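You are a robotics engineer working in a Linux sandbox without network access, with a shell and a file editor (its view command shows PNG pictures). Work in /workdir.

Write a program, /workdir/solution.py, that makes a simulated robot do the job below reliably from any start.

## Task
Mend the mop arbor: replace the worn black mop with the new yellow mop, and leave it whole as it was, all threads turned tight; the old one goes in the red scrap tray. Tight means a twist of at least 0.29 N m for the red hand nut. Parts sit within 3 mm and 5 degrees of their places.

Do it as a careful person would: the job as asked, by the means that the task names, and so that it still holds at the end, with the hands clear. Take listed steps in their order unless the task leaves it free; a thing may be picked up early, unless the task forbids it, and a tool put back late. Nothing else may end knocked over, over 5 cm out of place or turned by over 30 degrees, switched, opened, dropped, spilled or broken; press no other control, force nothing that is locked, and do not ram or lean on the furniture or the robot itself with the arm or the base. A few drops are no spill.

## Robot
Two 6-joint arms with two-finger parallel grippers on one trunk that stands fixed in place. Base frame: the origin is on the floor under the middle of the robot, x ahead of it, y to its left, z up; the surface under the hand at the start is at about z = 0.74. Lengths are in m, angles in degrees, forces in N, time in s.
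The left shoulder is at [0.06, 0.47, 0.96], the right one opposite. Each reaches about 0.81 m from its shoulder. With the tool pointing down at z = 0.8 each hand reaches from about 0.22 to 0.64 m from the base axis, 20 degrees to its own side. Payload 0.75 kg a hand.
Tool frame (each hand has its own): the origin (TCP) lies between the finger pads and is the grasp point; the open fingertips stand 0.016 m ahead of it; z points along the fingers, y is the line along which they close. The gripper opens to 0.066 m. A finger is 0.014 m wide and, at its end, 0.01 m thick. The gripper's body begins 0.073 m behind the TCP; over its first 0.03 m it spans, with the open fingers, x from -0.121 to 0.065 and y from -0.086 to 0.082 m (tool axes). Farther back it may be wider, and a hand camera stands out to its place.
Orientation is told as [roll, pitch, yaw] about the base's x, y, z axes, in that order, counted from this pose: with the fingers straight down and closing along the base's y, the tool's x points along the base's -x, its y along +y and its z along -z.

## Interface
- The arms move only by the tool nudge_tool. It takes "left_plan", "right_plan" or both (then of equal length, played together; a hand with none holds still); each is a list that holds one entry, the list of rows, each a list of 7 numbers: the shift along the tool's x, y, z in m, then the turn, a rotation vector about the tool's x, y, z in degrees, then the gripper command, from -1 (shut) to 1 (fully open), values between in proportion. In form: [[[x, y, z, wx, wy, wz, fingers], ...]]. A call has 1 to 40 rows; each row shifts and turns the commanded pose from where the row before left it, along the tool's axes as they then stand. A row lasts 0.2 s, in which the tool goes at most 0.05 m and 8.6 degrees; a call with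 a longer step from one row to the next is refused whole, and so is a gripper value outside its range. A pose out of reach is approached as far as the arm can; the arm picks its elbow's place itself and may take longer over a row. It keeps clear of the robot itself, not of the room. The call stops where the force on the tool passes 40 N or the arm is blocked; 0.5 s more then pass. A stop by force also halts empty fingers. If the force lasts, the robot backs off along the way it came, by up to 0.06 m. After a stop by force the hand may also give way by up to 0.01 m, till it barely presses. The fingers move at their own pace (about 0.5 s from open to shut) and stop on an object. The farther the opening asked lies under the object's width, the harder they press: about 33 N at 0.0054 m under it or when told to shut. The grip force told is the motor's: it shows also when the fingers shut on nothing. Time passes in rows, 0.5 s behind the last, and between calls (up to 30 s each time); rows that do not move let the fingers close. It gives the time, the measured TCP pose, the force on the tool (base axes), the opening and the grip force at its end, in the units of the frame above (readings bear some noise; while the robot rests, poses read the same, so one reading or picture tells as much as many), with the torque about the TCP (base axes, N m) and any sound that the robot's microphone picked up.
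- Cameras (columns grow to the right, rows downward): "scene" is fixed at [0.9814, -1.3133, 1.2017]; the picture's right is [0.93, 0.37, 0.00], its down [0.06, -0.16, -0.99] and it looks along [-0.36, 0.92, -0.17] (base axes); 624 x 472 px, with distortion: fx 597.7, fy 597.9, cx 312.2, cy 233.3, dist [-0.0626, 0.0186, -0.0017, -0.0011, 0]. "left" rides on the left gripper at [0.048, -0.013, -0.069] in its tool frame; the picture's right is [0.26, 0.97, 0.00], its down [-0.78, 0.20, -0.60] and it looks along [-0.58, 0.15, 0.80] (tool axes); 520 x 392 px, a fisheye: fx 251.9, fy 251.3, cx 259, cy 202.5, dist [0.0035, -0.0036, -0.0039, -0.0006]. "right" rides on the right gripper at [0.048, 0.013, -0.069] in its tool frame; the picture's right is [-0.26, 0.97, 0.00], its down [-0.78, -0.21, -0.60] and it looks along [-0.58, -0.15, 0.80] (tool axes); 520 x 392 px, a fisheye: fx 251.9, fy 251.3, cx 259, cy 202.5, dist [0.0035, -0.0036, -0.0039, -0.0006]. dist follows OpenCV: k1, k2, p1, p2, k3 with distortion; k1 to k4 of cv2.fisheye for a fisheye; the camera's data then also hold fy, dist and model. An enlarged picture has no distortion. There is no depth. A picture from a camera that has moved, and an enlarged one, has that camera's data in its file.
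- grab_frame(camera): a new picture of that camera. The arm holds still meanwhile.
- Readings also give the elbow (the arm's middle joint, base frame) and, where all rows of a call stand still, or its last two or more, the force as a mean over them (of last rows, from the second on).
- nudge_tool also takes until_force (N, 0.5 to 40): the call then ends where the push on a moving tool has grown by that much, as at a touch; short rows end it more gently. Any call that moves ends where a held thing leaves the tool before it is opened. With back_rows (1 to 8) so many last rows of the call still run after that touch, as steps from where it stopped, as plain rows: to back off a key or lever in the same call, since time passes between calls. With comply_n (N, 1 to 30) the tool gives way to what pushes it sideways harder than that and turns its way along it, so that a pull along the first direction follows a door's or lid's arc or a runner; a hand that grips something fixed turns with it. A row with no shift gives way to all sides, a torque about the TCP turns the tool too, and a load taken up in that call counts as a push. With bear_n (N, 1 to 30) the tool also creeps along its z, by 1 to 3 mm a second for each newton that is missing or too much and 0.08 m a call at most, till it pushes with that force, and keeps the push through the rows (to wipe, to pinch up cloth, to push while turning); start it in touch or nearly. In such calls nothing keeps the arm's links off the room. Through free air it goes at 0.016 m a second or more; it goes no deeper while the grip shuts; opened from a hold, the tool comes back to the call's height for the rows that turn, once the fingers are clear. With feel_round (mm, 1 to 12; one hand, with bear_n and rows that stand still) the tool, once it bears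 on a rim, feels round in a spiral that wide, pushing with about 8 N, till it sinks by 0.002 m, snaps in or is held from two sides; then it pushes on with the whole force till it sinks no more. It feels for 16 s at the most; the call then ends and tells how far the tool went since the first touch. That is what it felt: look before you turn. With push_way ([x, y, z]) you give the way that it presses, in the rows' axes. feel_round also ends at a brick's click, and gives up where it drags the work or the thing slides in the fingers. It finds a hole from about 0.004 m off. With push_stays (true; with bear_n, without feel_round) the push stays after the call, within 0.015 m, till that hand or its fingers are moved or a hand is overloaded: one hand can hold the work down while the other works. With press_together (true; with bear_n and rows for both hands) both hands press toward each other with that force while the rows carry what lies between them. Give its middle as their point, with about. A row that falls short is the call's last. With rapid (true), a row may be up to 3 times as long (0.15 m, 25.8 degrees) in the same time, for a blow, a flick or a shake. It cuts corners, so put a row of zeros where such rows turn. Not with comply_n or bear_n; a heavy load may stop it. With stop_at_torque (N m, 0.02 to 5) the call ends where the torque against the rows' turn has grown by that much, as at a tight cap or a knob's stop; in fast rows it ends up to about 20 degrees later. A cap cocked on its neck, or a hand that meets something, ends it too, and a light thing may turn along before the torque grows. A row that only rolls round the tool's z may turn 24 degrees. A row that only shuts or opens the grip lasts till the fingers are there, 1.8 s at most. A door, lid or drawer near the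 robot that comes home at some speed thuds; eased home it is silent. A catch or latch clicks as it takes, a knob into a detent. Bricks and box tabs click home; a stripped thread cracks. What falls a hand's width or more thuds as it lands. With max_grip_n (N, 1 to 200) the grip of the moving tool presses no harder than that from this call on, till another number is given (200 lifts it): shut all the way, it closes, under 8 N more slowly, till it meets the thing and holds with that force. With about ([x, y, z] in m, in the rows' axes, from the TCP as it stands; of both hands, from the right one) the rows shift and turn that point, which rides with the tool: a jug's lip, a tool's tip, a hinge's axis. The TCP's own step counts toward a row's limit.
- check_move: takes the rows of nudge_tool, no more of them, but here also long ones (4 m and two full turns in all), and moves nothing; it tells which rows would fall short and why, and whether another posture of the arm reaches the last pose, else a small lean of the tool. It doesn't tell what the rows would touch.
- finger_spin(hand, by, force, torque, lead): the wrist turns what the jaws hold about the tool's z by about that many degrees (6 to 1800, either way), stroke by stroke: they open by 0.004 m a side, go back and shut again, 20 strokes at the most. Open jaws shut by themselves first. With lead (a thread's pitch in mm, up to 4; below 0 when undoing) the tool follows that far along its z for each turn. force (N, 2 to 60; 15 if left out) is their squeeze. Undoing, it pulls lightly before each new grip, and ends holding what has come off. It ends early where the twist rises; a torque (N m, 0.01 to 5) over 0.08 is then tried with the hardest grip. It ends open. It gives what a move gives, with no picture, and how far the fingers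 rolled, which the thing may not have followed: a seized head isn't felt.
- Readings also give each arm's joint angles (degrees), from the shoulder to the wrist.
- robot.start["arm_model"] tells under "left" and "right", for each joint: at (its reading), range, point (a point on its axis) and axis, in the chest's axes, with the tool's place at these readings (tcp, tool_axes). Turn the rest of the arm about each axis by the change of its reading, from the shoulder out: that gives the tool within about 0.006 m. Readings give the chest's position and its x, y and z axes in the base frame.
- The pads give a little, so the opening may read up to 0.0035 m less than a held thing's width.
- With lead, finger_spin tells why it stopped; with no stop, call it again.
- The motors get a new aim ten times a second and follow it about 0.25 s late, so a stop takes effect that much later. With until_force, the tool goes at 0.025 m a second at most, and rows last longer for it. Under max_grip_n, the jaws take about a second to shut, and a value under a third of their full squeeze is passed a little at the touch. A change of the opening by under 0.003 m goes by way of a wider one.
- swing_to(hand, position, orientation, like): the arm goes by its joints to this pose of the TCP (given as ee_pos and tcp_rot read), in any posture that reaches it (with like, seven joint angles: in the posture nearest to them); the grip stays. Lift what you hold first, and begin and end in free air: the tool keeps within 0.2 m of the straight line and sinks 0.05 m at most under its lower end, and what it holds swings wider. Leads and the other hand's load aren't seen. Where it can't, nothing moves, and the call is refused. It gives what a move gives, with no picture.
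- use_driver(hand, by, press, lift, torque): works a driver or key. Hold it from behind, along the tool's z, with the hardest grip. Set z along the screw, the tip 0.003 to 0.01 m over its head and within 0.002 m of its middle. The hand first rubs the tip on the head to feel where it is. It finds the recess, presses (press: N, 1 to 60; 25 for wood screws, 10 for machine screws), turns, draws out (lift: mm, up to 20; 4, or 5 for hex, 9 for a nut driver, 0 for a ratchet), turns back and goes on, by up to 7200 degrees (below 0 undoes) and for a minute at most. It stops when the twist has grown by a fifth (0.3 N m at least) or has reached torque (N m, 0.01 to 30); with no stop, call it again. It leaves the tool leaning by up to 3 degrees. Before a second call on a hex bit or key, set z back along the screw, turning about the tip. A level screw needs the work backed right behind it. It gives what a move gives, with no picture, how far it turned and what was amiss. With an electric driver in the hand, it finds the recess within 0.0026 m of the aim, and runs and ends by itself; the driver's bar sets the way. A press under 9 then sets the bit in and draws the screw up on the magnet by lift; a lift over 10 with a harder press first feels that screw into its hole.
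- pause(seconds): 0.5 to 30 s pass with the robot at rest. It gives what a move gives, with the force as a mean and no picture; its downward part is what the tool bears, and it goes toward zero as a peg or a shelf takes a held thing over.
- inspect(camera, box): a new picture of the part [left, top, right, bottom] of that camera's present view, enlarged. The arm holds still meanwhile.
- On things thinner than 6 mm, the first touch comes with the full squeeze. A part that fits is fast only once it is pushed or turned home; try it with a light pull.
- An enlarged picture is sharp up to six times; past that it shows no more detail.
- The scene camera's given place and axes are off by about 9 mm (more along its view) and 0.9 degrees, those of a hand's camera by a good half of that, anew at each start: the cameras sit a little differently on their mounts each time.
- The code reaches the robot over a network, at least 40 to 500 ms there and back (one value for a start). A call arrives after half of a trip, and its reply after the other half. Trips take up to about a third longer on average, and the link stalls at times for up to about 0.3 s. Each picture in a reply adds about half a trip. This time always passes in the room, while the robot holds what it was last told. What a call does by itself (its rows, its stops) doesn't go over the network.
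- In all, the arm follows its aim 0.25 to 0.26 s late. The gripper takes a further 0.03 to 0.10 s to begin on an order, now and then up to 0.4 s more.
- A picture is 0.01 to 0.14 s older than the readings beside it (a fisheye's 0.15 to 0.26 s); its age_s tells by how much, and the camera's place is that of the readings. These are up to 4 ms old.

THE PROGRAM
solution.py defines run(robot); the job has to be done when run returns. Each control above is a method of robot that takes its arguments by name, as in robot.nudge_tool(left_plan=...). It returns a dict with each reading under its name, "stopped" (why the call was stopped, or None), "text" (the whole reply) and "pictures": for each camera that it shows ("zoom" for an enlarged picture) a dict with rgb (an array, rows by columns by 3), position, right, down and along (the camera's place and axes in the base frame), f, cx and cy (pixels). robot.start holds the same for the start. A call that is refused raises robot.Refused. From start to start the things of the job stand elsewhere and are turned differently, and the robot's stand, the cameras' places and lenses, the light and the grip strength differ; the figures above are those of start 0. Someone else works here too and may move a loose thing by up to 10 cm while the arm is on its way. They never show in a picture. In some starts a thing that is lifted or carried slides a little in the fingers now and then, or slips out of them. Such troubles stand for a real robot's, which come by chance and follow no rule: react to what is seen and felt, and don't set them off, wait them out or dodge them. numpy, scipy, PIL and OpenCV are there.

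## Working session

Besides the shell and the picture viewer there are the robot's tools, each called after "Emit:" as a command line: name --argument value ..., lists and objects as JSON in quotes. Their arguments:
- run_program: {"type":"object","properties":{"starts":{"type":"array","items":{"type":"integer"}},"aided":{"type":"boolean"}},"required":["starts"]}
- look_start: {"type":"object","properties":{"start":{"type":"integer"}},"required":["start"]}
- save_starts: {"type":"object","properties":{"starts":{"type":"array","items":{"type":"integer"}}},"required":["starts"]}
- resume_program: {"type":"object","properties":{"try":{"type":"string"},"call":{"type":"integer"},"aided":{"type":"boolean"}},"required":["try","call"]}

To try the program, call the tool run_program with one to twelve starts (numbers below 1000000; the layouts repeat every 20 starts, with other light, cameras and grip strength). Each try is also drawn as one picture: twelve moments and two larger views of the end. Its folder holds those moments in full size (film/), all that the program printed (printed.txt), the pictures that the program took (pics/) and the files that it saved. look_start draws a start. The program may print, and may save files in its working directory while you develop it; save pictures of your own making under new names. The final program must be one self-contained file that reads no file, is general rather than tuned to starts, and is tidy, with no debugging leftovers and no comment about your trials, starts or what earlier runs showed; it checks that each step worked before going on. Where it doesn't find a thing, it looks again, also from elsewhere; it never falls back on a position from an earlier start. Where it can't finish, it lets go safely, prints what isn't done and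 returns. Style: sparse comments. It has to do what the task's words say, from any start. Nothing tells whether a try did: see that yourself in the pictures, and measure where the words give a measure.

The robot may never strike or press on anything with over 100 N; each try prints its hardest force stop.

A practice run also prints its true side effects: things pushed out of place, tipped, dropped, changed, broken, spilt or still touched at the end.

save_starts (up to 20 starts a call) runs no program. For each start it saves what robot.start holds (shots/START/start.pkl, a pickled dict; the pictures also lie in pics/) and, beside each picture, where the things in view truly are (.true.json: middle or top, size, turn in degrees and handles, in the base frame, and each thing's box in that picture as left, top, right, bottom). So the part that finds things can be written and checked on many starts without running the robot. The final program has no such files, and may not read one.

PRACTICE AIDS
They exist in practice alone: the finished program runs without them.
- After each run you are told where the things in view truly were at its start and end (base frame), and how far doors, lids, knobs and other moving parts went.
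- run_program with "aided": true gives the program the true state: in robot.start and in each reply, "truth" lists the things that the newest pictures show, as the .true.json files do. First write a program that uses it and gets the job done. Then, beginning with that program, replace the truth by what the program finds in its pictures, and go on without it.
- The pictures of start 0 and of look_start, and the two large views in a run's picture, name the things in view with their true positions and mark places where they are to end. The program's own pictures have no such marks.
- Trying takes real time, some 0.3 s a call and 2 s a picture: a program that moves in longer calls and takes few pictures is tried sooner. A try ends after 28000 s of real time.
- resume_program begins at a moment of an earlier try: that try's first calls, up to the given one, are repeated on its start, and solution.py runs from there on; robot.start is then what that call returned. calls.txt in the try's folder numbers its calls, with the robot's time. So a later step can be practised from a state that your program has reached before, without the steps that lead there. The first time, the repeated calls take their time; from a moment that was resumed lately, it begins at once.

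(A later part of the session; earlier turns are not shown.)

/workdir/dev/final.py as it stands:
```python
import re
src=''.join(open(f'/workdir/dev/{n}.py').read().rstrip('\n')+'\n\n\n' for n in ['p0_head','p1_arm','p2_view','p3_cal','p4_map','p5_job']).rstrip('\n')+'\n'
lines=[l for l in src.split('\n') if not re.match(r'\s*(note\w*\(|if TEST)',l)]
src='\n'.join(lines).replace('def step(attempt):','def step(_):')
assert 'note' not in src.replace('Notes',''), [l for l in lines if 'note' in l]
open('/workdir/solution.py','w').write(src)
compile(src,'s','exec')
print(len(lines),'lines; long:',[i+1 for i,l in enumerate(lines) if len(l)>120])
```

```bash
cd /workdir/dev && python3 final.py; wc -l /workdir/solution.py; sed -n 1,420p /workdir/solution.py
```

```text
1769 lines; long: []
1768 /workdir/solution.py
"""Replace the worn mop on a polishing arbor. The left arm does the work, guided by its hand camera."""
from contextlib import suppress
from dataclasses import dataclass, replace
from functools import lru_cache
from itertools import chain, product

import cv2
import numpy as np
from scipy.optimize import least_squares
from scipy.spatial.transform import Rotation

X, Y, Z = np.eye(3)
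DOWN = np.diag([-1.0, 1.0, -1.0])
TABLE = 0.74
WORK_AREA = ((0.12, -0.15), (0.75, 0.87))
CELL = 0.003
TRAY_WIDTH, TRAY_HEIGHT, TRAY_FLOOR = 0.19, 0.03, 0.004
FULL_GAP = 0.066
TIP = 0.016
PAD = np.array([0.002, 0.0, 0.012])
PALM = 0.073
FINGER_CORNER = np.array([0.0085, 0.0, 0.015])
# The radii of the parts' bore and of its chamfer, and how far from its axis a finger's flat face meets it.
BORE, CHAMFER, CHORD = 0.0105, 0.0125, 0.0078
PITCH, THREAD_LENGTH = 0.0015, 0.006
TIGHTENING = 0.45
JOINT_LAG = np.radians([0.25, 0.7, 0.5, 0.25, 0.19, 0.3])
JOINT_SLOP = np.radians([0.06, 0.14, 0.12, 0.2, 0.08, 0.1])
FINGER = np.array([[-0.002, 0.0, 0.016], [0.009, 0.0, 0.016], [0.009, 0.003, 0.016], [-0.002, 0.003, 0.016],
                   [-0.023, 0.004, -0.055], [0.022, 0.004, -0.055], [0.027, 0.006, -0.047], [0.027, 0.027, -0.047],
                   [-0.023, 0.028, -0.055], [0.02, 0.006, -0.075], [0.02, 0.028, -0.075], [-0.02, 0.006, -0.075]])
# Boxes in the tool's axes round the gripper's body, its camera, the open fingers and their tips.
HAND = np.array([[[-0.121, -0.086, -1.0], [0.065, 0.082, -PALM]], [[0.025, -0.04, -1.0], [0.072, 0.015, -0.055]],
                 [[-0.025, -0.062, -1.0], [0.027, 0.062, -0.035]], [[-0.006, -0.046, -1.0], [0.012, 0.046, TIP]]])
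STAND_EDGE = (0.19, 0.87)


@dataclass(frozen=True)
class Part:
    """A round part; heights count from its foot.

    solids: (colour, radius, bottom, top) of its cylinders, the widest first
    rims: (radius, top, bottom) of the circles that show in a picture
    band: (inner radius, outer radius, height) of the ring that has its main colour
    aside: how far beside its axis it is gripped
    """
    name: str
    solids: tuple
    rims: tuple
    band: tuple
    grip_width: float
    grip_level: float
    aside: float = 0.0

    def __eq__(self, other):
        return isinstance(other, Part) and self.name == other.name

    def __hash__(self):
        return hash(self.name)

    @property
    def colour(self):
        return self.solids[0][0]

    @property
    def radius(self):
        return self.solids[0][1]

    @property
    def height(self):
        return max(solid[3] for solid in self.solids)

    @property
    def waist(self):
        return np.mean(self.solids[0][2:])

    @property
    def underside(self):
        """The part as it lies on its hub, to be pinched between its bore and its rim."""
        top, width = self.height, self.radius - CHORD
        solids = tuple((colour, radius, top - high, top - low) for colour, radius, low, high in self.solids)
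        rims = ((self.radius, top, solids[0][2]), (CHAMFER, top, top))
        return Part(self.name, solids, rims, (*self.band[:2], top), width - 0.001, top - 0.008, CHORD + width / 2)


def mop(colour, radius=0.0697):
    return Part(colour + " mop", ((colour, radius, 0.0, 0.012), ("steel", 0.025, 0.012, 0.022)),
                ((radius, 0.012, 0.0), (0.0247, 0.022, 0.012), (0.011, 0.022, 0.022)),
                (0.032, 0.064, 0.012), 0.05, 0.0135)


BROWN, BLUE, WHITE, YELLOW = map(mop, ("brown", "blue", "white", "yellow"))
BLACK = mop("black", 0.0685)
FLANGE = Part("clamp flange", (("steel", 0.0397, 0.0, 0.004), ("steel", 0.022, 0.004, 0.012)),
              ((0.0397, 0.004, 0.0), (0.0218, 0.012, 0.004), (0.0107, 0.012, 0.012)),
              (0.025, 0.038, 0.004), 0.044, 0.005)
COLLAR = Part("collar", (("brass", 0.018, 0.0, 0.012),),
              ((0.0178, 0.012, 0.0), (0.0178, 0.012, 0.012), (0.0107, 0.012, 0.012)),
              (0.012, 0.017, 0.012), 0.036, 0.004)
NUT = Part("hand nut", (("red", 0.024, 0.0105, 0.0179), ("brass", 0.0148, 0.0, 0.018)),
           ((0.0144, 0.018, 0.018), (0.0105, 0.018, 0.018)),
           (0.016, 0.023, 0.018), 0.051, 0.005)
TOP_MOP = Part("top mop", WHITE.solids, WHITE.rims[:1], WHITE.band, 0.05, 0.0135)
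STACK = (BROWN, BLACK, BLUE, WHITE, FLANGE, COLLAR, NUT)
PARKED = (NUT, COLLAR, FLANGE, WHITE, BLUE)
TUMBLING = (NUT, COLLAR)
BLACK_LEAN = 28
GRIP_LEANS = (0, 10, -10, 20, -20, 28, -28, 36, -35, 46)
LEAN_RANGE = (-45, 58)
SHAFT_LEAN_RANGE = (-19, 38)
# The hand's height, roll and lean for the pictures of the arbor that calibrate the arm.
ARBOR_VIEWS = ((1.02, 110, 0), (0.98, 55, 0), (0.98, -70, 0), (0.98, 0, 15), (0.98, 0, -18), (0.965, 0, 0))
ROLLS = (0, 30, -30, 60, -60, 90, -90, 120, -120)
SEAT = dict(zip(STACK, 0.03 + np.cumsum([0.0] + [part.height for part in STACK[:-1]])))
SEAT[YELLOW] = SEAT[BLACK]
SHAFT_TOP = SEAT[NUT] + 0.02
HANDOVER_HEIGHT = 0.28


class Trouble(Exception):
    """A step did not work out."""


class Stopped(Trouble):
    """The robot ended a move early."""


class OutOfReach(Trouble):
    """A move was not begun, since the arm cannot make it."""


def turn(vector):
    return Rotation.from_rotvec(vector).as_matrix()


def turn_of(matrix):
    return Rotation.from_matrix(matrix).as_rotvec()


def norm(v):
    return np.linalg.norm(v, axis=-1)


def unit(v):
    return v / np.maximum(norm(v), 1e-12)[..., None]


def at(xy, z):
    return np.array([xy[0], xy[1], z])


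def angle(a, b):
    return np.degrees(np.arccos(np.clip(unit(a) @ unit(b), -1, 1)))


def hand_axes(yaw, lean=0.0):
    """Fingers down, yawed; a positive lean swings the fingertips away from the camera's side."""
    return turn(Z * np.radians(yaw)) @ turn(-Y * np.radians(lean)) @ DOWN


def rows_between(pos, rot, next_pos, next_rot):
    shift, swing = rot.T @ (next_pos - pos), turn_of(rot.T @ next_rot)
    count = int(max(norm(shift) / 0.048, np.degrees(norm(swing)) / 8.4)) + 1
    return [np.r_[turn(-swing * i / count) @ shift, np.degrees(swing)] / count for i in range(count)]


class Arm:
    """One arm. Its pose is the reading corrected by the joint offsets that the camera finds."""

    def __init__(self, robot, side):
        self.robot, self.side = robot, side
        model = robot.start["arm_model"][side]
        chest, axes = np.array(robot.start["chest position"]), np.array(robot.start["chest axes"])
        self.used = [i for i, (low, high) in enumerate(model["range"]) if high > low]
        self.home = np.radians(model["at"])[self.used]
        self.limits = np.radians(model["range"])[self.used]
        self.points = chest + np.array(model["point"])[self.used] @ axes
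        self.spins = unit(np.array(model["axis"])[self.used] @ axes)
        self.home_pos = chest + np.array(model["tcp"]) @ axes
        self.home_rot = Rotation.from_matrix((np.array(model["tool_axes"]) @ axes).T).as_matrix()
        self.shoulder = self.points[1]
        self.offsets = np.zeros(6)
        self.lead = np.zeros(6)
        self.fingers = 1.0
        self.read(robot.start)

    def forward(self, joints):
        """The tool's place, its axes and the Jacobian."""
        rot, shift, spins, points = np.eye(3), np.zeros(3), [], []
        for step, spin, point in zip(turn(self.spins * (joints - self.home)[:, None]), self.spins, self.points):
            spins.append(rot @ spin)
            points.append(rot @ point + shift)
            shift, rot = shift + rot @ (point - step @ point), rot @ step
        pos = rot @ self.home_pos + shift
        return pos, rot @ self.home_rot, np.vstack([np.cross(spins, pos - np.array(points)).T, np.transpose(spins)])

    def inverse(self, pos, rot, joints):
        """The joint angles for a pose, or None where it is out of reach."""
        for _ in range(40):
            p, r, jacobian = self.forward(joints)
            miss = np.r_[pos - p, turn_of(rot @ r.T)]
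            if norm(miss) < 1e-6:
                return joints
            step = np.linalg.solve(jacobian.T @ jacobian + 1e-7 * np.eye(6), jacobian.T @ miss)
            joints = joints + step * min(1.0, 0.3 / abs(step).max())
        return None

    def yaw_at(self, place):
        """The hand's yaw over a place at which its wrist is not rolled."""
        return np.degrees(np.arctan2(place[1] - self.shoulder[1], place[0] - self.shoulder[0]))

    def roll_at(self, pos, rot):
        yaw = np.degrees(np.arctan2(-rot[0, 1], rot[1, 1]))
        return (yaw - self.yaw_at(pos) + 180) % 360 - 180

    def leeway(self, joints):
        """How many degrees the joints are from their ends."""
        joints = joints - self.offsets
        return np.degrees(np.minimum(joints - self.limits[:, 0], self.limits[:, 1] - joints).min())

    def reaches(self, pos, rot):
        joints = self.inverse(pos, rot, np.radians([-self.yaw_at(pos), 15, 85, 0, 80, self.roll_at(pos, rot)]))
        if joints is None or self.leeway(joints) < 4:
            return False
        # A straight elbow or a straight wrist would make the joints race.
        return joints[2] < np.radians(152) and joints[4] > np.radians(15)

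    def read(self, reply):
        side = self.side
        self.reply = reply
        self.read_pos = np.array(reply[side + "_ee_pos"])
        self.read_rot = Rotation.from_euler("xyz", reply[side + "_tcp_rot"], degrees=True).as_matrix() @ DOWN
        coarse = np.radians(reply[side + "_joint angles"])[self.used]
        fine = self.inverse(self.read_pos, self.read_rot, coarse)
        self.joints = coarse if fine is None or abs(fine - coarse).max() > 0.02 else fine
        self.gap = reply[side + "_finger_gap"]
        self.force = np.array(reply.get(side + "_mean force", reply[side + "_force"]))
        self.twist = -np.array(reply[side + "_moment"]) @ self.read_rot[:, 2]
        self.wrist = np.degrees(self.joints[5] + self.offsets[5])
        self.pos, self.rot, _ = self.forward(self.joints + self.offsets)

    def call(self, control, **arguments):
        try:
            reply = control(**arguments)
        except self.robot.Refused as refusal:
            raise Trouble(f"a move was refused: {refusal}") from refusal
        self.read(reply)
        if reply["stopped"] or "out of reach" in reply["text"]:
            self.lead[:] = 0
            raise Stopped(reply["stopped"] or "a move fell short")

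    def send(self, rows, **options):
        for first in range(0, len(rows), 40):
            plan = [[float(v) for v in row] + [self.fingers] for row in rows[first:first + 40]]
            self.call(self.robot.nudge_tool, **{self.side + "_plan": [plan]}, **options)

    def swing(self, joints):
        """Changes the arm's posture in free air."""
        pos, rot, _ = self.forward(joints)
        orientation = Rotation.from_matrix(rot @ DOWN).as_euler("xyz", degrees=True)
        like = np.zeros(7)
        like[self.used] = np.degrees(joints)
        self.lead[:] = 0
        self.call(self.robot.swing_to, hand=self.side, position=pos.tolist(), orientation=orientation.tolist(),
                  like=like.tolist())

    def follow(self, path, free_below=np.inf):
        """Goes through joint angles. Each command leads its joint by the friction lag, and by more where it pushes."""
        joints, rows, travel = self.joints, [], np.zeros(6)
        p, r, _ = self.forward(joints + self.lead * JOINT_LAG)
        for goal in path:
            step, joints = goal - joints, goal
            self.lead = np.clip(np.clip(self.lead, -1, 1) + step / np.radians(0.08), -1, 1)
            travel = step + travel * (step * travel >= 0)
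            p_next, r_next, _ = self.forward(joints + self.lead * JOINT_LAG)
            rows += rows_between(p, r, p_next, r_next)
            p, r = p_next, r_next
        self.send(rows)
        self.lead = self.lead + (joints - self.joints) / JOINT_LAG
        if norm(self.force) < free_below:
            self.lead = np.where(abs(travel) > np.radians(1), np.sign(travel), np.clip(self.lead, -1, 1))
            self.lead[0] *= 0.3 if abs(travel[0]) > np.radians(5) else 1

    def rest(self, rows=1, **options):
        """Stands still without pushing."""
        before = self.joints
        p, r, _ = self.forward(before + self.lead * JOINT_LAG)
        self.send(rows_between(p, r, *self.forward(before)[:2]) + [np.zeros(6)] * (rows - 1), **options)
        self.lead = (before - self.joints) / JOINT_LAG

    def roll(self, degrees, pitch=0.0, step=22.0, **options):
        """Rolls clockwise as seen from above, following a thread of that pitch."""
        count, before = int(abs(degrees) / step) + 1, self.joints
        self.send([[0, 0, pitch * degrees / 360 / count, 0, 0, degrees / count]] * count, **options)
        self.lead = np.r_[(self.lead + (before - self.joints) / JOINT_LAG)[:5], -np.sign(degrees)]

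    def line(self, pos, rot, stride):
        swing = turn_of(self.rot.T @ rot)
        count = int(max(1, np.ceil(norm(pos - self.pos) / stride), np.ceil(np.degrees(norm(swing)) / 6.0)))
        joints, path = self.joints + self.offsets, []
        for share in np.arange(1, count + 1) / count:
            joints = self.inverse(self.pos + share * (pos - self.pos), self.rot @ turn(share * swing), joints)
            if joints is None or self.leeway(joints) < -1:
                raise OutOfReach("a pose is out of reach")
            path.append(joints - self.offsets)
        return path

    def move(self, pos, rot=None, stride=0.025, free_below=np.inf):
        self.follow(self.line(pos, self.rot if rot is None else rot, stride), free_below)

    def press(self, pos, rot=None):
        """A slow move that may end in touch."""
        self.move(pos, rot, 0.003, 0)

    def glide(self, pos, rot):
        """Comes down to a pose in ever shorter stages, aiming anew for each."""
        for height in (0.03, 0.015, 0.006):
            if self.pos[2] - pos[2] > height + 0.004:
                self.move(pos + height * Z, rot, 0.008)
        self.move(pos, rot, 0.004)

    def settle(self, pos, rot, point=TIP * Z, within=0.0008, height=0.0015, tries=8):
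        """Brings a point of the tool home, moving as few of the sticky joints as it can."""
        goal = pos + rot @ point
        for _ in range(tries):
            lever = self.rot @ point
            miss = np.r_[goal - self.pos - lever, turn_of(rot @ self.rot.T)]
            scale = np.array([within, within, height, 0.014, 0.014, 0.05])
            if max(norm(miss[:2]) / within, abs(miss[2]) / height, norm(miss[3:5]) / 0.016) < 1:
                return True
            if norm(miss[:3]) > 0.006 or norm(miss[3:]) > 0.05:
                self.move(pos, rot, 0.012)
                continue
            jacobian = self.forward(self.joints + self.offsets)[2]
            jacobian[:3] += np.cross(jacobian[3:].T, lever).T
            best = None
            for choice in range(63, 0, -1):
                free = (choice >> np.arange(6)) % 2 == 1
                step = np.zeros(6)
                step[free] = np.linalg.lstsq(jacobian[:, free] / scale[:, None], miss / scale, rcond=None)[0]
                slop = JOINT_SLOP * free * np.where(step * self.lead > 0, 1.0, 1.6)
                cost = (((jacobian @ step - miss) / scale) ** 2).sum() + ((jacobian * slop / scale[:, None]) ** 2).sum()
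                if best is None or cost < best[0] and abs(step).max() < 0.05:
                    best = cost, step
            self.follow([self.joints + best[1]] * 2)
        return False

    def grip(self, gap, **options):
        if abs(self.lead).max() > 1.2:
            self.rest()
        self.fingers = float(np.clip(2 * gap / FULL_GAP - 1, -1, 1))
        self.rest(2, **options)


class View:
    """A picture of the hand camera, with the arm's joint angles when it was taken."""

    def __init__(self, picture, arm):
        self.rgb, self.joints, self.gap = picture["rgb"], arm.joints.copy(), arm.gap
        self.focal = np.array([picture["f"], picture["fy"]])
        self.middle = np.array([picture["cx"], picture["cy"]])
        self.fisheye = picture["dist"]
        axes = np.stack([picture["right"], picture["down"], picture["along"]], 1)
        self.mount_pos = arm.read_rot.T @ (picture["position"] - arm.read_pos)
        self.mount_rot = arm.read_rot.T @ Rotation.from_matrix(axes).as_matrix()
        self.white = None
        self.prepare()

    def prepare(self):
        self.smooth = cv2.GaussianBlur(self.rgb.astype(np.float32), (0, 0), 0.7)
        light = np.log(self.smooth + 20)
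        dx, dy = cv2.Sobel(light, -1, 1, 0), cv2.Sobel(light, -1, 0, 1)
        strength = (dx * dx + dy * dy).sum(2) + 0.3
        self.edges = np.dstack([(dx * dx - dy * dy).sum(2) / strength, 2 * (dx * dy).sum(2) / strength])

    def place(self, arm, offsets, mount):
        self.tool_pos, self.tool_rot, _ = arm.forward(self.joints + offsets)
        self.pos = self.tool_pos + self.tool_rot @ (self.mount_pos + mount[:3])
        self.rot = self.tool_rot @ turn(mount[3:]) @ self.mount_rot

    def mask(self, margin=3, hidden=()):
        """Marks the pixels that show neither a finger, the lens's border nor the hull of the hidden points."""
        clear = np.zeros(self.rgb.shape[:2], np.float32)
        clear[2:-2, 2:-2] = 1
        rows, columns = np.indices(clear.shape)
        clear[np.hypot(columns - self.middle[0], rows - self.middle[1]) > 0.485 * clear.shape[1]] = 0
        finger = FINGER + self.gap / 2 * Y
        for corners in chain(((finger * [1, side, 1]) @ self.tool_rot.T + self.tool_pos for side in (1, -1)), hidden):
            edges = np.linspace(corners[:, None], corners[None, :], 6)
            cv2.fillConvexPoly(clear, cv2.convexHull(self.project(edges.reshape(-1, 3)).astype(np.int32)), 0)
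        self.clear = cv2.erode(clear, np.ones((2 * margin + 1, 2 * margin + 1)))

    def bend(self, theta):
        square = theta * theta
        k1, k2, k3, k4 = self.fisheye
        return theta * (1 + square * (k1 + square * (k2 + square * (k3 + square * k4))))

    def project(self, points):
        local = (points - self.pos) @ self.rot
        aside = np.hypot(local[..., 0], local[..., 1]) + 1e-9
        theta = np.minimum(np.arctan2(aside, local[..., 2]), 1.5)
        return local[..., :2] * (self.bend(theta) / aside)[..., None] * self.focal + self.middle

    def sight(self, pixels):
        """Directions in the camera's own axes."""
        flat = (pixels - self.middle) / self.focal
        theta = bent = np.minimum(norm(flat), 1.3)
        for _ in range(5):
            theta = theta + bent - self.bend(theta)
        return np.concatenate([unit(flat) * np.sin(theta)[..., None], np.cos(theta)[..., None]], -1)

    def sample(self, pixels, image=None):
        pixels = pixels.astype(np.float32)
        return (cv2.remap(self.smooth if image is None else image, pixels, None, cv2.INTER_LINEAR),
                cv2.remap(self.clear, pixels, None, cv2.INTER_LINEAR) > 0.99)

    def from_above(self, grid, z):
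        """The picture laid out on a level plane, and which of its cells are seen."""
        return self.sample(self.project(np.dstack([grid, np.full(grid.shape[:2], z)])))
```

```bash
sed -n 420,850p /workdir/solution.py
```

```text
def make_grid(low, high, cell):
    return np.stack(np.meshgrid(np.arange(low[0], high[0], cell), np.arange(low[1], high[1], cell), indexing="ij"), -1)


def table_colour(view):
    rgb, seen = view.from_above(make_grid(*WORK_AREA, 0.006), TABLE)
    rgb = rgb[seen]
    rgb = rgb[(rgb.min(1) > 0.7 * rgb.max(1)) & (rgb.min(1) > 60)]
    return np.median(rgb, 0) if len(rgb) > 50 else np.full(3, 160.0)


def colour_share(rgb, white, colour):
    """How well each pixel has that colour, from 0 to 1; white is the table's colour."""
    r, g, b = np.moveaxis(rgb / white + 0.02, -1, 0)
    top, low = np.maximum(np.maximum(r, g), b), np.minimum(np.minimum(r, g), b)

    def over(value, limit, width):
        return np.clip((value - limit) / width + 0.5, 0, 1)

    if colour == "red":
        return over(1 - g / r, 0.25, 0.2) * over(b / g, 0.68, 0.2) * over(r, 0.3, 0.1)
    if colour == "yellow":
        return over(1 - b / g, 0.35, 0.2) * over(g / r, 0.7, 0.08) * over(r, 0.5, 0.2)
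    if colour == "blue":
        return over(1 - r / b, 0.35, 0.2) * over(b, 0.3, 0.1)
    if colour == "black":
        return over(-top, -0.4, 0.15) * over(low / top, 0.5, 0.2)
    # Glare turns brass pale yellow, and hides the difference between white and steel.
    glare = rgb.max(-1) > 250
    if colour == "brass":
        share = over(1 - b / g, 0.2, 0.2) * over(g / r, 0.55, 0.1) * over(r / g, 0.97, 0.05)
        return np.where(glare, over(-rgb[..., 2], -215, 40), share)
    grey, bluish = over(low / top, 0.7, 0.15), over(b / r, 1.03, 0.03)
    return np.where(glare, 0.5, grey * ((1 - bluish) * over(low, 0.6, 0.2) if colour == "white" else bluish))


def ring_kernel(inner, outer, cell):
    reach = int(outer / cell) + 2
    offsets = np.stack(np.mgrid[-reach:reach + 1, -reach:reach + 1], -1) * cell
    r = norm(offsets)
    kernel = np.clip(np.minimum(r - inner, outer - r) / cell + 0.5, 0, 1)
    return (kernel / kernel.sum()).astype(np.float32), np.arctan2(offsets[..., 1], offsets[..., 0]).astype(np.float32)


def spread(image, kernel):
    return cv2.filter2D(image.astype(np.float32), -1, kernel, borderType=cv2.BORDER_CONSTANT)


def colour_map(view, part, grid, foot):
    """How much each cell looks like the middle of a ring of the part's colour."""
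    cell = grid[1, 0, 0] - grid[0, 0, 0]
    inner, outer, level = part.band
    rgb, seen = view.from_above(grid, foot + level)
    share = colour_share(rgb, view.white, part.colour) * seen

    def mean(low, high, least):
        kernel = ring_kernel(low, high, cell)[0]
        return spread(share, kernel) / np.maximum(spread(seen, kernel), least)

    score = mean(inner, outer, 0.6)
    if part.colour not in ("white", "steel"):
        score -= 2 * mean(part.radius * 1.25, part.radius * 1.25 + 0.012, 0.2) + mean(-1, inner * 0.5, 0.2)
    return score


def rim_map(view, part, grid, foot):
    """How much each cell looks like the middle of the part's rims."""
    cell = grid[1, 0, 0] - grid[0, 0, 0]
    score = 0
    for radius, level, _ in part.rims:
        rgb, seen = view.from_above(grid, foot + level)
        seen = cv2.erode(seen.astype(np.float32), np.ones((3, 3)))
        rgb = np.log(rgb + 20)
        dx, dy = cv2.Sobel(rgb, -1, 0, 1), cv2.Sobel(rgb, -1, 1, 0)
        strength = (dx * dx + dy * dy).sum(2) + 0.25
        kernel, way = ring_kernel(radius - cell, radius + cell, cell)
        along = spread(seen * (dx * dx - dy * dy).sum(2) / strength, kernel * np.cos(2 * way))
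        across = spread(seen * 2 * (dx * dy).sum(2) / strength, kernel * np.sin(2 * way))
        score = score + (along + across) / np.maximum(spread(seen, kernel), 0.5)
    return score / len(part.rims)


def ring(up, count):
    """Directions all round one axis, or round each of several."""
    turns = np.linspace(0, 2 * np.pi, count, endpoint=False)[:, None]
    first = unit(np.cross([0.01, 1.0, 0.0], up))
    return np.cos(turns) * first[..., None, :] + np.sin(turns) * np.cross(up, first)[..., None, :]


def rim_pixels(view, foot, up, rim, count):
    """The outline of a rim in the picture: its pixels, their normals and their heights on the part."""
    radius, top, bottom = rim
    out, foot, up = ring(up, count), foot[..., None, :], up[..., None, :]
    level = np.where((out * (view.pos - foot)).sum(-1) > radius, bottom, top)
    points = foot + radius * out + level[..., None] * up
    pixels = view.project(points)
    tangent = unit(view.project(points + 1e-4 * np.roll(out, -count // 4, -2)) - pixels)
    return pixels, tangent[..., ::-1] * [1, -1], level


def rim_support(view, part, feet, ups, blur):
    """For each of many poses, how well the picture's edges run along the part's rims."""
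    edges, score = cv2.GaussianBlur(view.edges, (0, 0), blur), 0
    for rim in part.rims:
        pixels, normals, _ = rim_pixels(view, feet, ups, rim, 28)
        found, seen = view.sample(pixels, edges)
        x, y = normals[..., 0], normals[..., 1]
        along = found[..., 0] * (x * x - y * y) + found[..., 1] * 2 * x * y
        score = score + (seen * along).sum(1) / (seen.sum(1) + 6)
    return score / len(part.rims)


def rim_edges(view, part, foot, up, reach):
    """The edges near the part's rims: sight lines, each with its rim's radius and height. Also how many were sought."""
    found, total = [], 0
    width = np.clip(reach * view.focal[0] / norm(foot - view.pos), 2.0, 14.0)
    steps = np.arange(-width - 1, width + 1.01, 0.5)
    for rim in part.rims:
        pixels, normals, level = rim_pixels(view, foot, up, rim, 72)
        profile, seen = view.sample(pixels[:, None] + steps[:, None] * normals[:, None])
        slope = norm(profile[:, 2:] - profile[:, :-2])
        peak = slope[:, 1:-1].argmax(1) + 1
        before, top, after = (slope[np.arange(len(peak)), peak + i] for i in (-1, 0, 1))
        shift = steps[peak + 1] + 0.25 * (before - after) / np.minimum(before - 2 * top + after, -1e-3)
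        good = seen.all(1) & (top > 2.5) & (top >= before) & (top >= after)
        total += seen.all(1).sum()
        sight = view.sight(pixels + shift[:, None] * normals)
        found.append(np.c_[sight, np.full(len(level), rim[0]), level][good])
    return np.vstack(found), total


def rim_misses(view, edges, foot, up):
    """How far each sight line passes from its rim, in pixels."""
    lines = edges[:, :3] @ view.rot.T
    fall = lines @ up
    far = ((foot - view.pos) @ up + edges[:, 4]) / fall
    out = view.pos + far[:, None] * lines - foot - edges[:, 4:5] * up
    slant = np.hypot(1, (unit(out) * lines).sum(1) / fall)
    return (norm(out) - edges[:, 3]) / (far * slant) * view.focal[0]


def tint(view, part, shares, feet, ups):
    """For each of many poses, how much of the part's top has its colour."""
    inner, outer, level = part.band
    radii = np.tile(np.linspace(inner, outer, 5)[1:-1], 12)[:, None]
    found, seen = view.sample(view.project(feet[:, None] + radii * ring(ups, 36) + level * ups[:, None]), shares)
    return (found * seen).sum(1) / np.maximum(seen.sum(1), 6)


@dataclass
class Pose:
    """Where a part is. Share and tint say how much of its rims and its colour a picture showed there."""
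    foot: np.ndarray
    up: np.ndarray
    share: float = 0.0
    tint: float = 1.0
    on_hub: bool = False

    @property
    def good(self):
        return self.share > 0.42 and self.tint > 0.4

    @property
    def tilt(self):
        return angle(self.up, Z)

    @property
    def toppled(self):
        return self.tilt > 55

    @property
    def upturned(self):
        return self.tilt > 140


def outline(part, pose):
    """Points round the edges of the part's solids."""
    out = ring(pose.up, 36)
    return np.vstack([pose.foot + level * pose.up + radius * out
                      for _, radius, *levels in part.solids for level in levels])


def fit_part(view, part, foot, up=Z, reach=0.003, rise=0.002, tilt=1e-4):
    """Fits the part's rims to the picture; rise and tilt say how far its height and axis may be off."""
    basis = np.vstack([ring(up, 4)[:2], up])

    def pose(x):
        axis = unit(up + tilt * x[3:] @ basis[:2])
        return foot + part.height * (up - axis) + (x[:3] * [0.01, 0.01, rise]) @ basis, axis

    x = np.zeros(5)
    for width in sorted({reach, max(reach / 2, 0.0008), 0.0008, 0.0005}, reverse=True):
        edges, total = rim_edges(view, part, *pose(x), width)
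        if len(edges) < 12:
            return Pose(foot, up)
        x = least_squares(lambda v: np.r_[rim_misses(view, edges, *pose(v)), np.repeat(v, 8) * 0.25], x,
                          loss="cauchy", f_scale=0.5 if width < reach else 1.5, max_nfev=25).x
    limit = max(0.8, 0.0004 * view.focal[0] / norm(foot - view.pos))
    count = (abs(rim_misses(view, edges, *pose(x))) < limit).sum()
    return Pose(*pose(x), count / max(total, 30 * len(part.rims)))


def locate(view, part, guess, aside, rise, tilt, count=1200):
    """Searches round a guessed pose. The limits are in metres and degrees."""
    random = np.random.default_rng(0)
    basis = np.vstack([ring(guess.up, 4)[:2], guess.up])
    top = guess.foot + part.height * guess.up
    sight = unit(top - view.pos)
    # Height is sought along the line of sight, where it changes the picture least.
    ways = np.vstack([basis[:2], sight / min(sight @ guess.up, -0.3)])
    limits = np.array([aside, aside, rise, np.radians(tilt), np.radians(tilt)])

    def poses(x):
        ups = unit(guess.up + x[..., 3:] @ basis[:2])
        return top + x[..., :3] @ ways - part.height * ups, ups

    shares = colour_share(view.smooth, view.white, part.colour).astype(np.float32)
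    pixel = norm(top - view.pos) / view.focal[0]
    x = random.uniform(-1, 1, (2 * count, 5)) * limits
    x[:count // 2] *= 0.35
    for blur, scatter in ((2.2, 0.22), (1.5, 0.12), (1.0, 0.06), (0.7, 0.03), (0.5, 0)):
        score = rim_support(view, part, *poses(x), blur) + 0.3 * tint(view, part, shares, *poses(x))
        score -= 0.01 * ((x / limits) ** 2).sum(1)
        best = x[np.argsort(-score)[:24]]
        jitter = scatter * limits
        jitter[:2] = np.minimum(jitter[:2], blur * pixel)
        x = np.repeat(best, count // 48, 0) + random.normal(size=(count // 48 * 24, 5)) * jitter
    fits = [fit_part(view, part, *poses(start), reach, rise / 2, np.radians(tilt) / 2)
            for start, reach in ((best[0], 0.001), (np.zeros(5), 0.0015))]
    for fit in fits:
        fit.tint = tint(view, part, shares, fit.foot[None], fit.up[None])[0]
    return fits[1] if fits[1].good and fits[1].share > fits[0].share + 0.1 else fits[0]


def covered(part, eye, sights, feet, ups):
    """For many poses, the solid that each sight line meets first, or -1 where it meets none."""
    eye, sights, ups = (np.float32(v) for v in (eye - feet, sights, ups))
    height, climb = (eye * ups).sum(1)[:, None], ups @ sights.T + 1e-7
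    a, b, c = 1.00001 - climb ** 2, eye @ sights.T - height * climb, norm(eye)[:, None] ** 2 - height ** 2
    nearest, first = np.full_like(a, np.inf), np.full(a.shape, -1, np.int8)
    for index, (_, radius, bottom, top) in enumerate(part.solids):
        root = np.sqrt(np.maximum(b * b - a * (c - radius ** 2), 0))
        faces = (bottom - height) / climb, (top - height) / climb
        enter = np.maximum(np.minimum(*faces), (-b - root) / a)
        met = enter < np.minimum(np.minimum(np.maximum(*faces), (root - b) / a), nearest)
        nearest[met], first[met] = enter[met], index
    ends = np.array([-height / climb, (part.height - height) / climb])
    first[(a * ends ** 2 + 2 * b * ends + c < BORE ** 2).all(0)] = -1
    return first


def locate_by_colour(view, part, guess, aside, rise, tilt, count=480):
    """Like locate, for a part that may lie any way up: matches its solids to the patches of their colours."""
    random = np.random.default_rng(0)
    middle = guess.foot + part.waist * guess.up
    sight = unit(middle - view.pos)
    basis = np.vstack([ring(sight, 4)[:2], sight])
    reach = part.radius + aside + 0.004
    points = middle + make_grid((-reach, -reach), (reach, reach), reach / 24) @ basis[:2]
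    rgb, seen = view.sample(view.project(points))
    sights = unit(points - view.pos)[seen]
    # Against a dimmer white, the sides in shadow keep their colour too.
    shares = np.array([colour_share(rgb[seen], view.white / 3, solid[0]) for solid in part.solids])

    def scores(shifts, ups):
        first = covered(part, view.pos, sights, middle + shifts @ basis - part.waist * ups, ups)
        areas = np.array([(first == index).sum(1) for index in range(len(shares))]) + 1.0
        hits = np.array([(first == index) @ share for index, share in enumerate(shares)]) + 0.5
        filled = hits / areas
        return 2 * hits[0] / (areas[0] + shares[0].sum() + 10) - 0.2 * (1 - filled[1:]).sum(0), filled[0]

    limits = np.array([aside, aside, rise])
    shifts = random.uniform(-0.6, 0.6, (2 * count, 3)) * limits
    ups = unit(guess.up + np.radians(tilt) / 2 * random.normal(size=(2 * count, 3)))
    for scatter in (0.3, 0.2, 0.12, 0.07, 0.04, 0.02):
        # Poses with the top towards the camera and away from it look alike, so the best of both kinds are kept.
        order = np.argsort(-scores(shifts, ups)[0])
        facing = (ups @ sight)[order] < 0
        best = np.resize(np.r_[order[facing][:8], order[~facing][:8]], count)
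        jitter = scatter * random.normal(size=(2, count, 3))
        shifts = np.clip(shifts[best] + jitter[0] * [0.008, 0.008, rise], -limits, limits)
        ups = unit(ups[best] + jitter[1] * min(1.0, np.radians(2 * tilt)))
    match, filled = scores(shifts, ups)
    best = match.argmax()
    return Pose(middle + shifts[best] @ basis - part.waist * ups[best], ups[best], 2 * match[best] - 1, filled[best])


def patches(view, part, level):
    """Where on a level the picture has a patch of the part's colour and about its size."""
    grid = make_grid(*WORK_AREA, 0.002)
    rgb, seen = view.from_above(grid, level + part.height)
    mask = seen & (colour_share(rgb, view.white, part.colour) > 0.5)
    _, _, stats, middles = cv2.connectedComponentsWithStats(mask.astype(np.uint8))
    size = stats[:, cv2.CC_STAT_AREA] * 0.002 ** 2 / (np.pi * part.radius ** 2)
    return [Pose(at(grid[0, 0] + 0.002 * middle[::-1], level), Z) for middle in middles[(size > 0.12) & (size < 3)]]


def candidates(view, part, level):
    """The places on a level that look most like the part."""
    grid = make_grid(*WORK_AREA, 0.002)
    score, found = rim_map(view, part, grid, level) + colour_map(view, part, grid, level), []
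    for _ in range(4):
        place = grid[np.unravel_index(score.argmax(), score.shape)]
        found.append(Pose(at(place, level), Z))
        score[norm(grid - place) < 0.03] = -9
    return found


def spot(view, part, foot, least=0.65):
    """The rough place of a coloured part, or None."""
    grid = make_grid(*WORK_AREA, 0.002)
    score = colour_map(view, part, grid, foot)
    if score.max() < least:
        return None
    near = norm(grid - grid[np.unravel_index(score.argmax(), score.shape)]) < 0.02
    return grid[near & (score > score.max() - 0.04)].mean(0)


def fingertips(view, light, pos, rot, gap):
    """Sight lines to the corners of a hand's open fingers, which stand dark against the light."""
    pixels = []
    for side in (-1, 1):
        corner = FINGER_CORNER + side * gap / 2 * Y
        pixel, inward = view.project(pos + [corner, corner + 0.002 * (side * Y - X - Z)] @ rot.T)
        grid = make_grid(pixel - 45, pixel + 45, 0.25).astype(np.float32)
        patch = cv2.remap(light, grid, None, cv2.INTER_LINEAR, borderMode=cv2.BORDER_REPLICATE)
        dark = grid[patch <= np.percentile(patch, [1, 60]).mean()]
        pixels.append(dark[np.argsort(dark @ (pixel - inward))[-6:]].mean(0))
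    return view.sight(np.array(pixels)) @ view.rot.T


def midway(sights, span):
    """The middle between two points that lie on the sight lines and that far apart."""
    return np.linalg.lstsq(sights.T * [-1, 1], span, rcond=None)[0] @ sights / 2


def calibrate(arm, views):
    """Finds the joint offsets, the camera's mount, the table's height and the arbor's and new mop's places."""
    spreads = np.r_[np.radians([0.01, 2, 2, 2, 2, 2, 0.5, 0.5, 0.5]), 0.005]
    first, brightest = views[0], np.max([view.smooth.max(2) for view in views], 0)
    tips = fingertips(first, brightest, first.tool_pos, first.tool_rot, first.gap) @ first.tool_rot

    def settings(x):
        values = x[:10] * spreads
        camera = FINGER_CORNER - midway(tips @ turn(values[6:9]).T, first.gap * Y)
        return values[:6], np.r_[camera - first.mount_pos, values[6:9]]

    def apply(x):
        offsets, mount = settings(x)
        for view in views:
            view.place(arm, offsets, mount)
        table, arbor, new = TABLE + x[9] * spreads[9], x[10:12] / 100, x[12:14] / 100
        return {NUT: at(arbor, table + SEAT[NUT]), TOP_MOP: at(arbor, table + SEAT[WHITE]), YELLOW: at(new, table)}

    apply(np.zeros(14))
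    sights, places = [], {NUT: [], YELLOW: []}
    for view in views:
        view.mask(10)
        for part, foot in ((NUT, TABLE + SEAT[NUT]), (YELLOW, TABLE)):
            place = spot(view, part, foot)
            if place is not None:
                places[part].append(place)
                sights.append((view, part, view.sight(view.project(at(place, foot + part.band[2])))))
    if len(places[NUT]) < 4 or len(places[YELLOW]) < 2:
        raise Trouble("the arbor and the new mop were not seen well enough")

    def rough(x):
        feet = apply(x)
        misses = [unit(feet[part] + part.band[2] * Z - view.pos) - view.rot @ sight for view, part, sight in sights]
        return np.r_[np.concatenate(misses) * 100, x[:10] * 0.5]

    x = np.r_[np.zeros(10), np.median(places[NUT], 0) * 100, np.median(places[YELLOW], 0) * 100]
    for scale in (3.0, 0.7):
        x = least_squares(rough, x, loss="cauchy", f_scale=scale, max_nfev=30).x

    def fine(x):
        feet = apply(x)
        misses = [rim_misses(view, edges, feet[part], Z) for view, part, edges in rims]
        return np.r_[np.concatenate(misses), np.repeat(x[:10], 16) * 0.25]

    rims, feet = [], apply(x)
    for view, part in product(views, (TOP_MOP, YELLOW)):
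        view.mask()
        fit = fit_part(view, part, feet[part], reach=0.005, rise=0.004, tilt=0.01)
        if fit.good and norm(fit.foot - feet[part]) < 0.012:
            rims.append((view, part, rim_edges(view, part, fit.foot, fit.up, 0.0005)[0]))
    if len(rims) < 10:
        raise Trouble("the arbor and the new mop were not seen well enough")
    for scale in (2.0, 0.5):
        x = least_squares(fine, x, loss="cauchy", f_scale=scale, max_nfev=20).x
    if np.median(abs(fine(x))) > 0.8:
        raise Trouble("the pictures do not agree with each other")
    (offsets, mount), feet = settings(x), apply(x)
    return offsets, mount, feet[YELLOW][2], feet[NUT][:2], feet[YELLOW][:2]


def bare_table(views, grid, table, known):
    """Which cells look like bare table or lie under a known part, and which were seen at all."""
    bare, looks = np.zeros((2,) + grid.shape[:2])
    for view in views:
        rgb, seen = view.from_above(grid, table)
        rgb = np.log((rgb + 5) / (table_colour(view) + 5))
        light = cv2.medianBlur(rgb.mean(2).astype(np.float32), 3)
        step = cv2.morphologyEx(light, cv2.MORPH_GRADIENT, np.ones((3, 3)))
        odd = (np.ptp(rgb, axis=2) > 0.15) | (light < -0.8) | (step > 0.2)
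        inside = cv2.erode(seen.astype(np.uint8), np.ones((5, 5))) > 0
        weight = inside * ((view.pos[2] - table) / norm(np.dstack([grid, np.full(seen.shape, table)]) - view.pos)) ** 4
        bare += weight * (cv2.dilate((odd & inside).astype(np.uint8), np.ones((3, 3))) == 0)
        looks += weight
    free = (bare >= 0.6 * looks) | known
    _, labels, stats, _ = cv2.connectedComponentsWithStats((~free).astype(np.uint8))
    return free | (stats[:, cv2.CC_STAT_AREA] < 40)[labels], looks > 0.1


def find_tray(views, table):
    """The middle of the red tray and the turn of its sides, or None."""
    cell = 0.002
    grid = make_grid(WORK_AREA[0], np.add(WORK_AREA[1], 0.08), cell)
    red, looks = np.zeros(grid.shape[:2]), np.zeros(grid.shape[:2])
    for view in views:
        rgb, seen = view.from_above(grid, table + TRAY_HEIGHT)
        red += seen * colour_share(rgb, view.white, "red")
        looks += seen
    offsets = np.stack(np.mgrid[-75:76, -75:76], -1) * cell
    balance, best = (2 * red - looks) / np.maximum(looks, 1), (0.0, None, None)
    for yaw in np.radians(np.arange(0, 90, 3)):
        beyond = abs(offsets @ turn(yaw * Z)[:2, :2]).max(2) - TRAY_WIDTH / 2
        inner, outer = (beyond < 0) & (beyond > -0.015), (beyond >= 0) & (beyond < 0.01)
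        score = spread(balance, (inner / inner.sum() - outer / outer.sum()).astype(np.float32)) / 2
```

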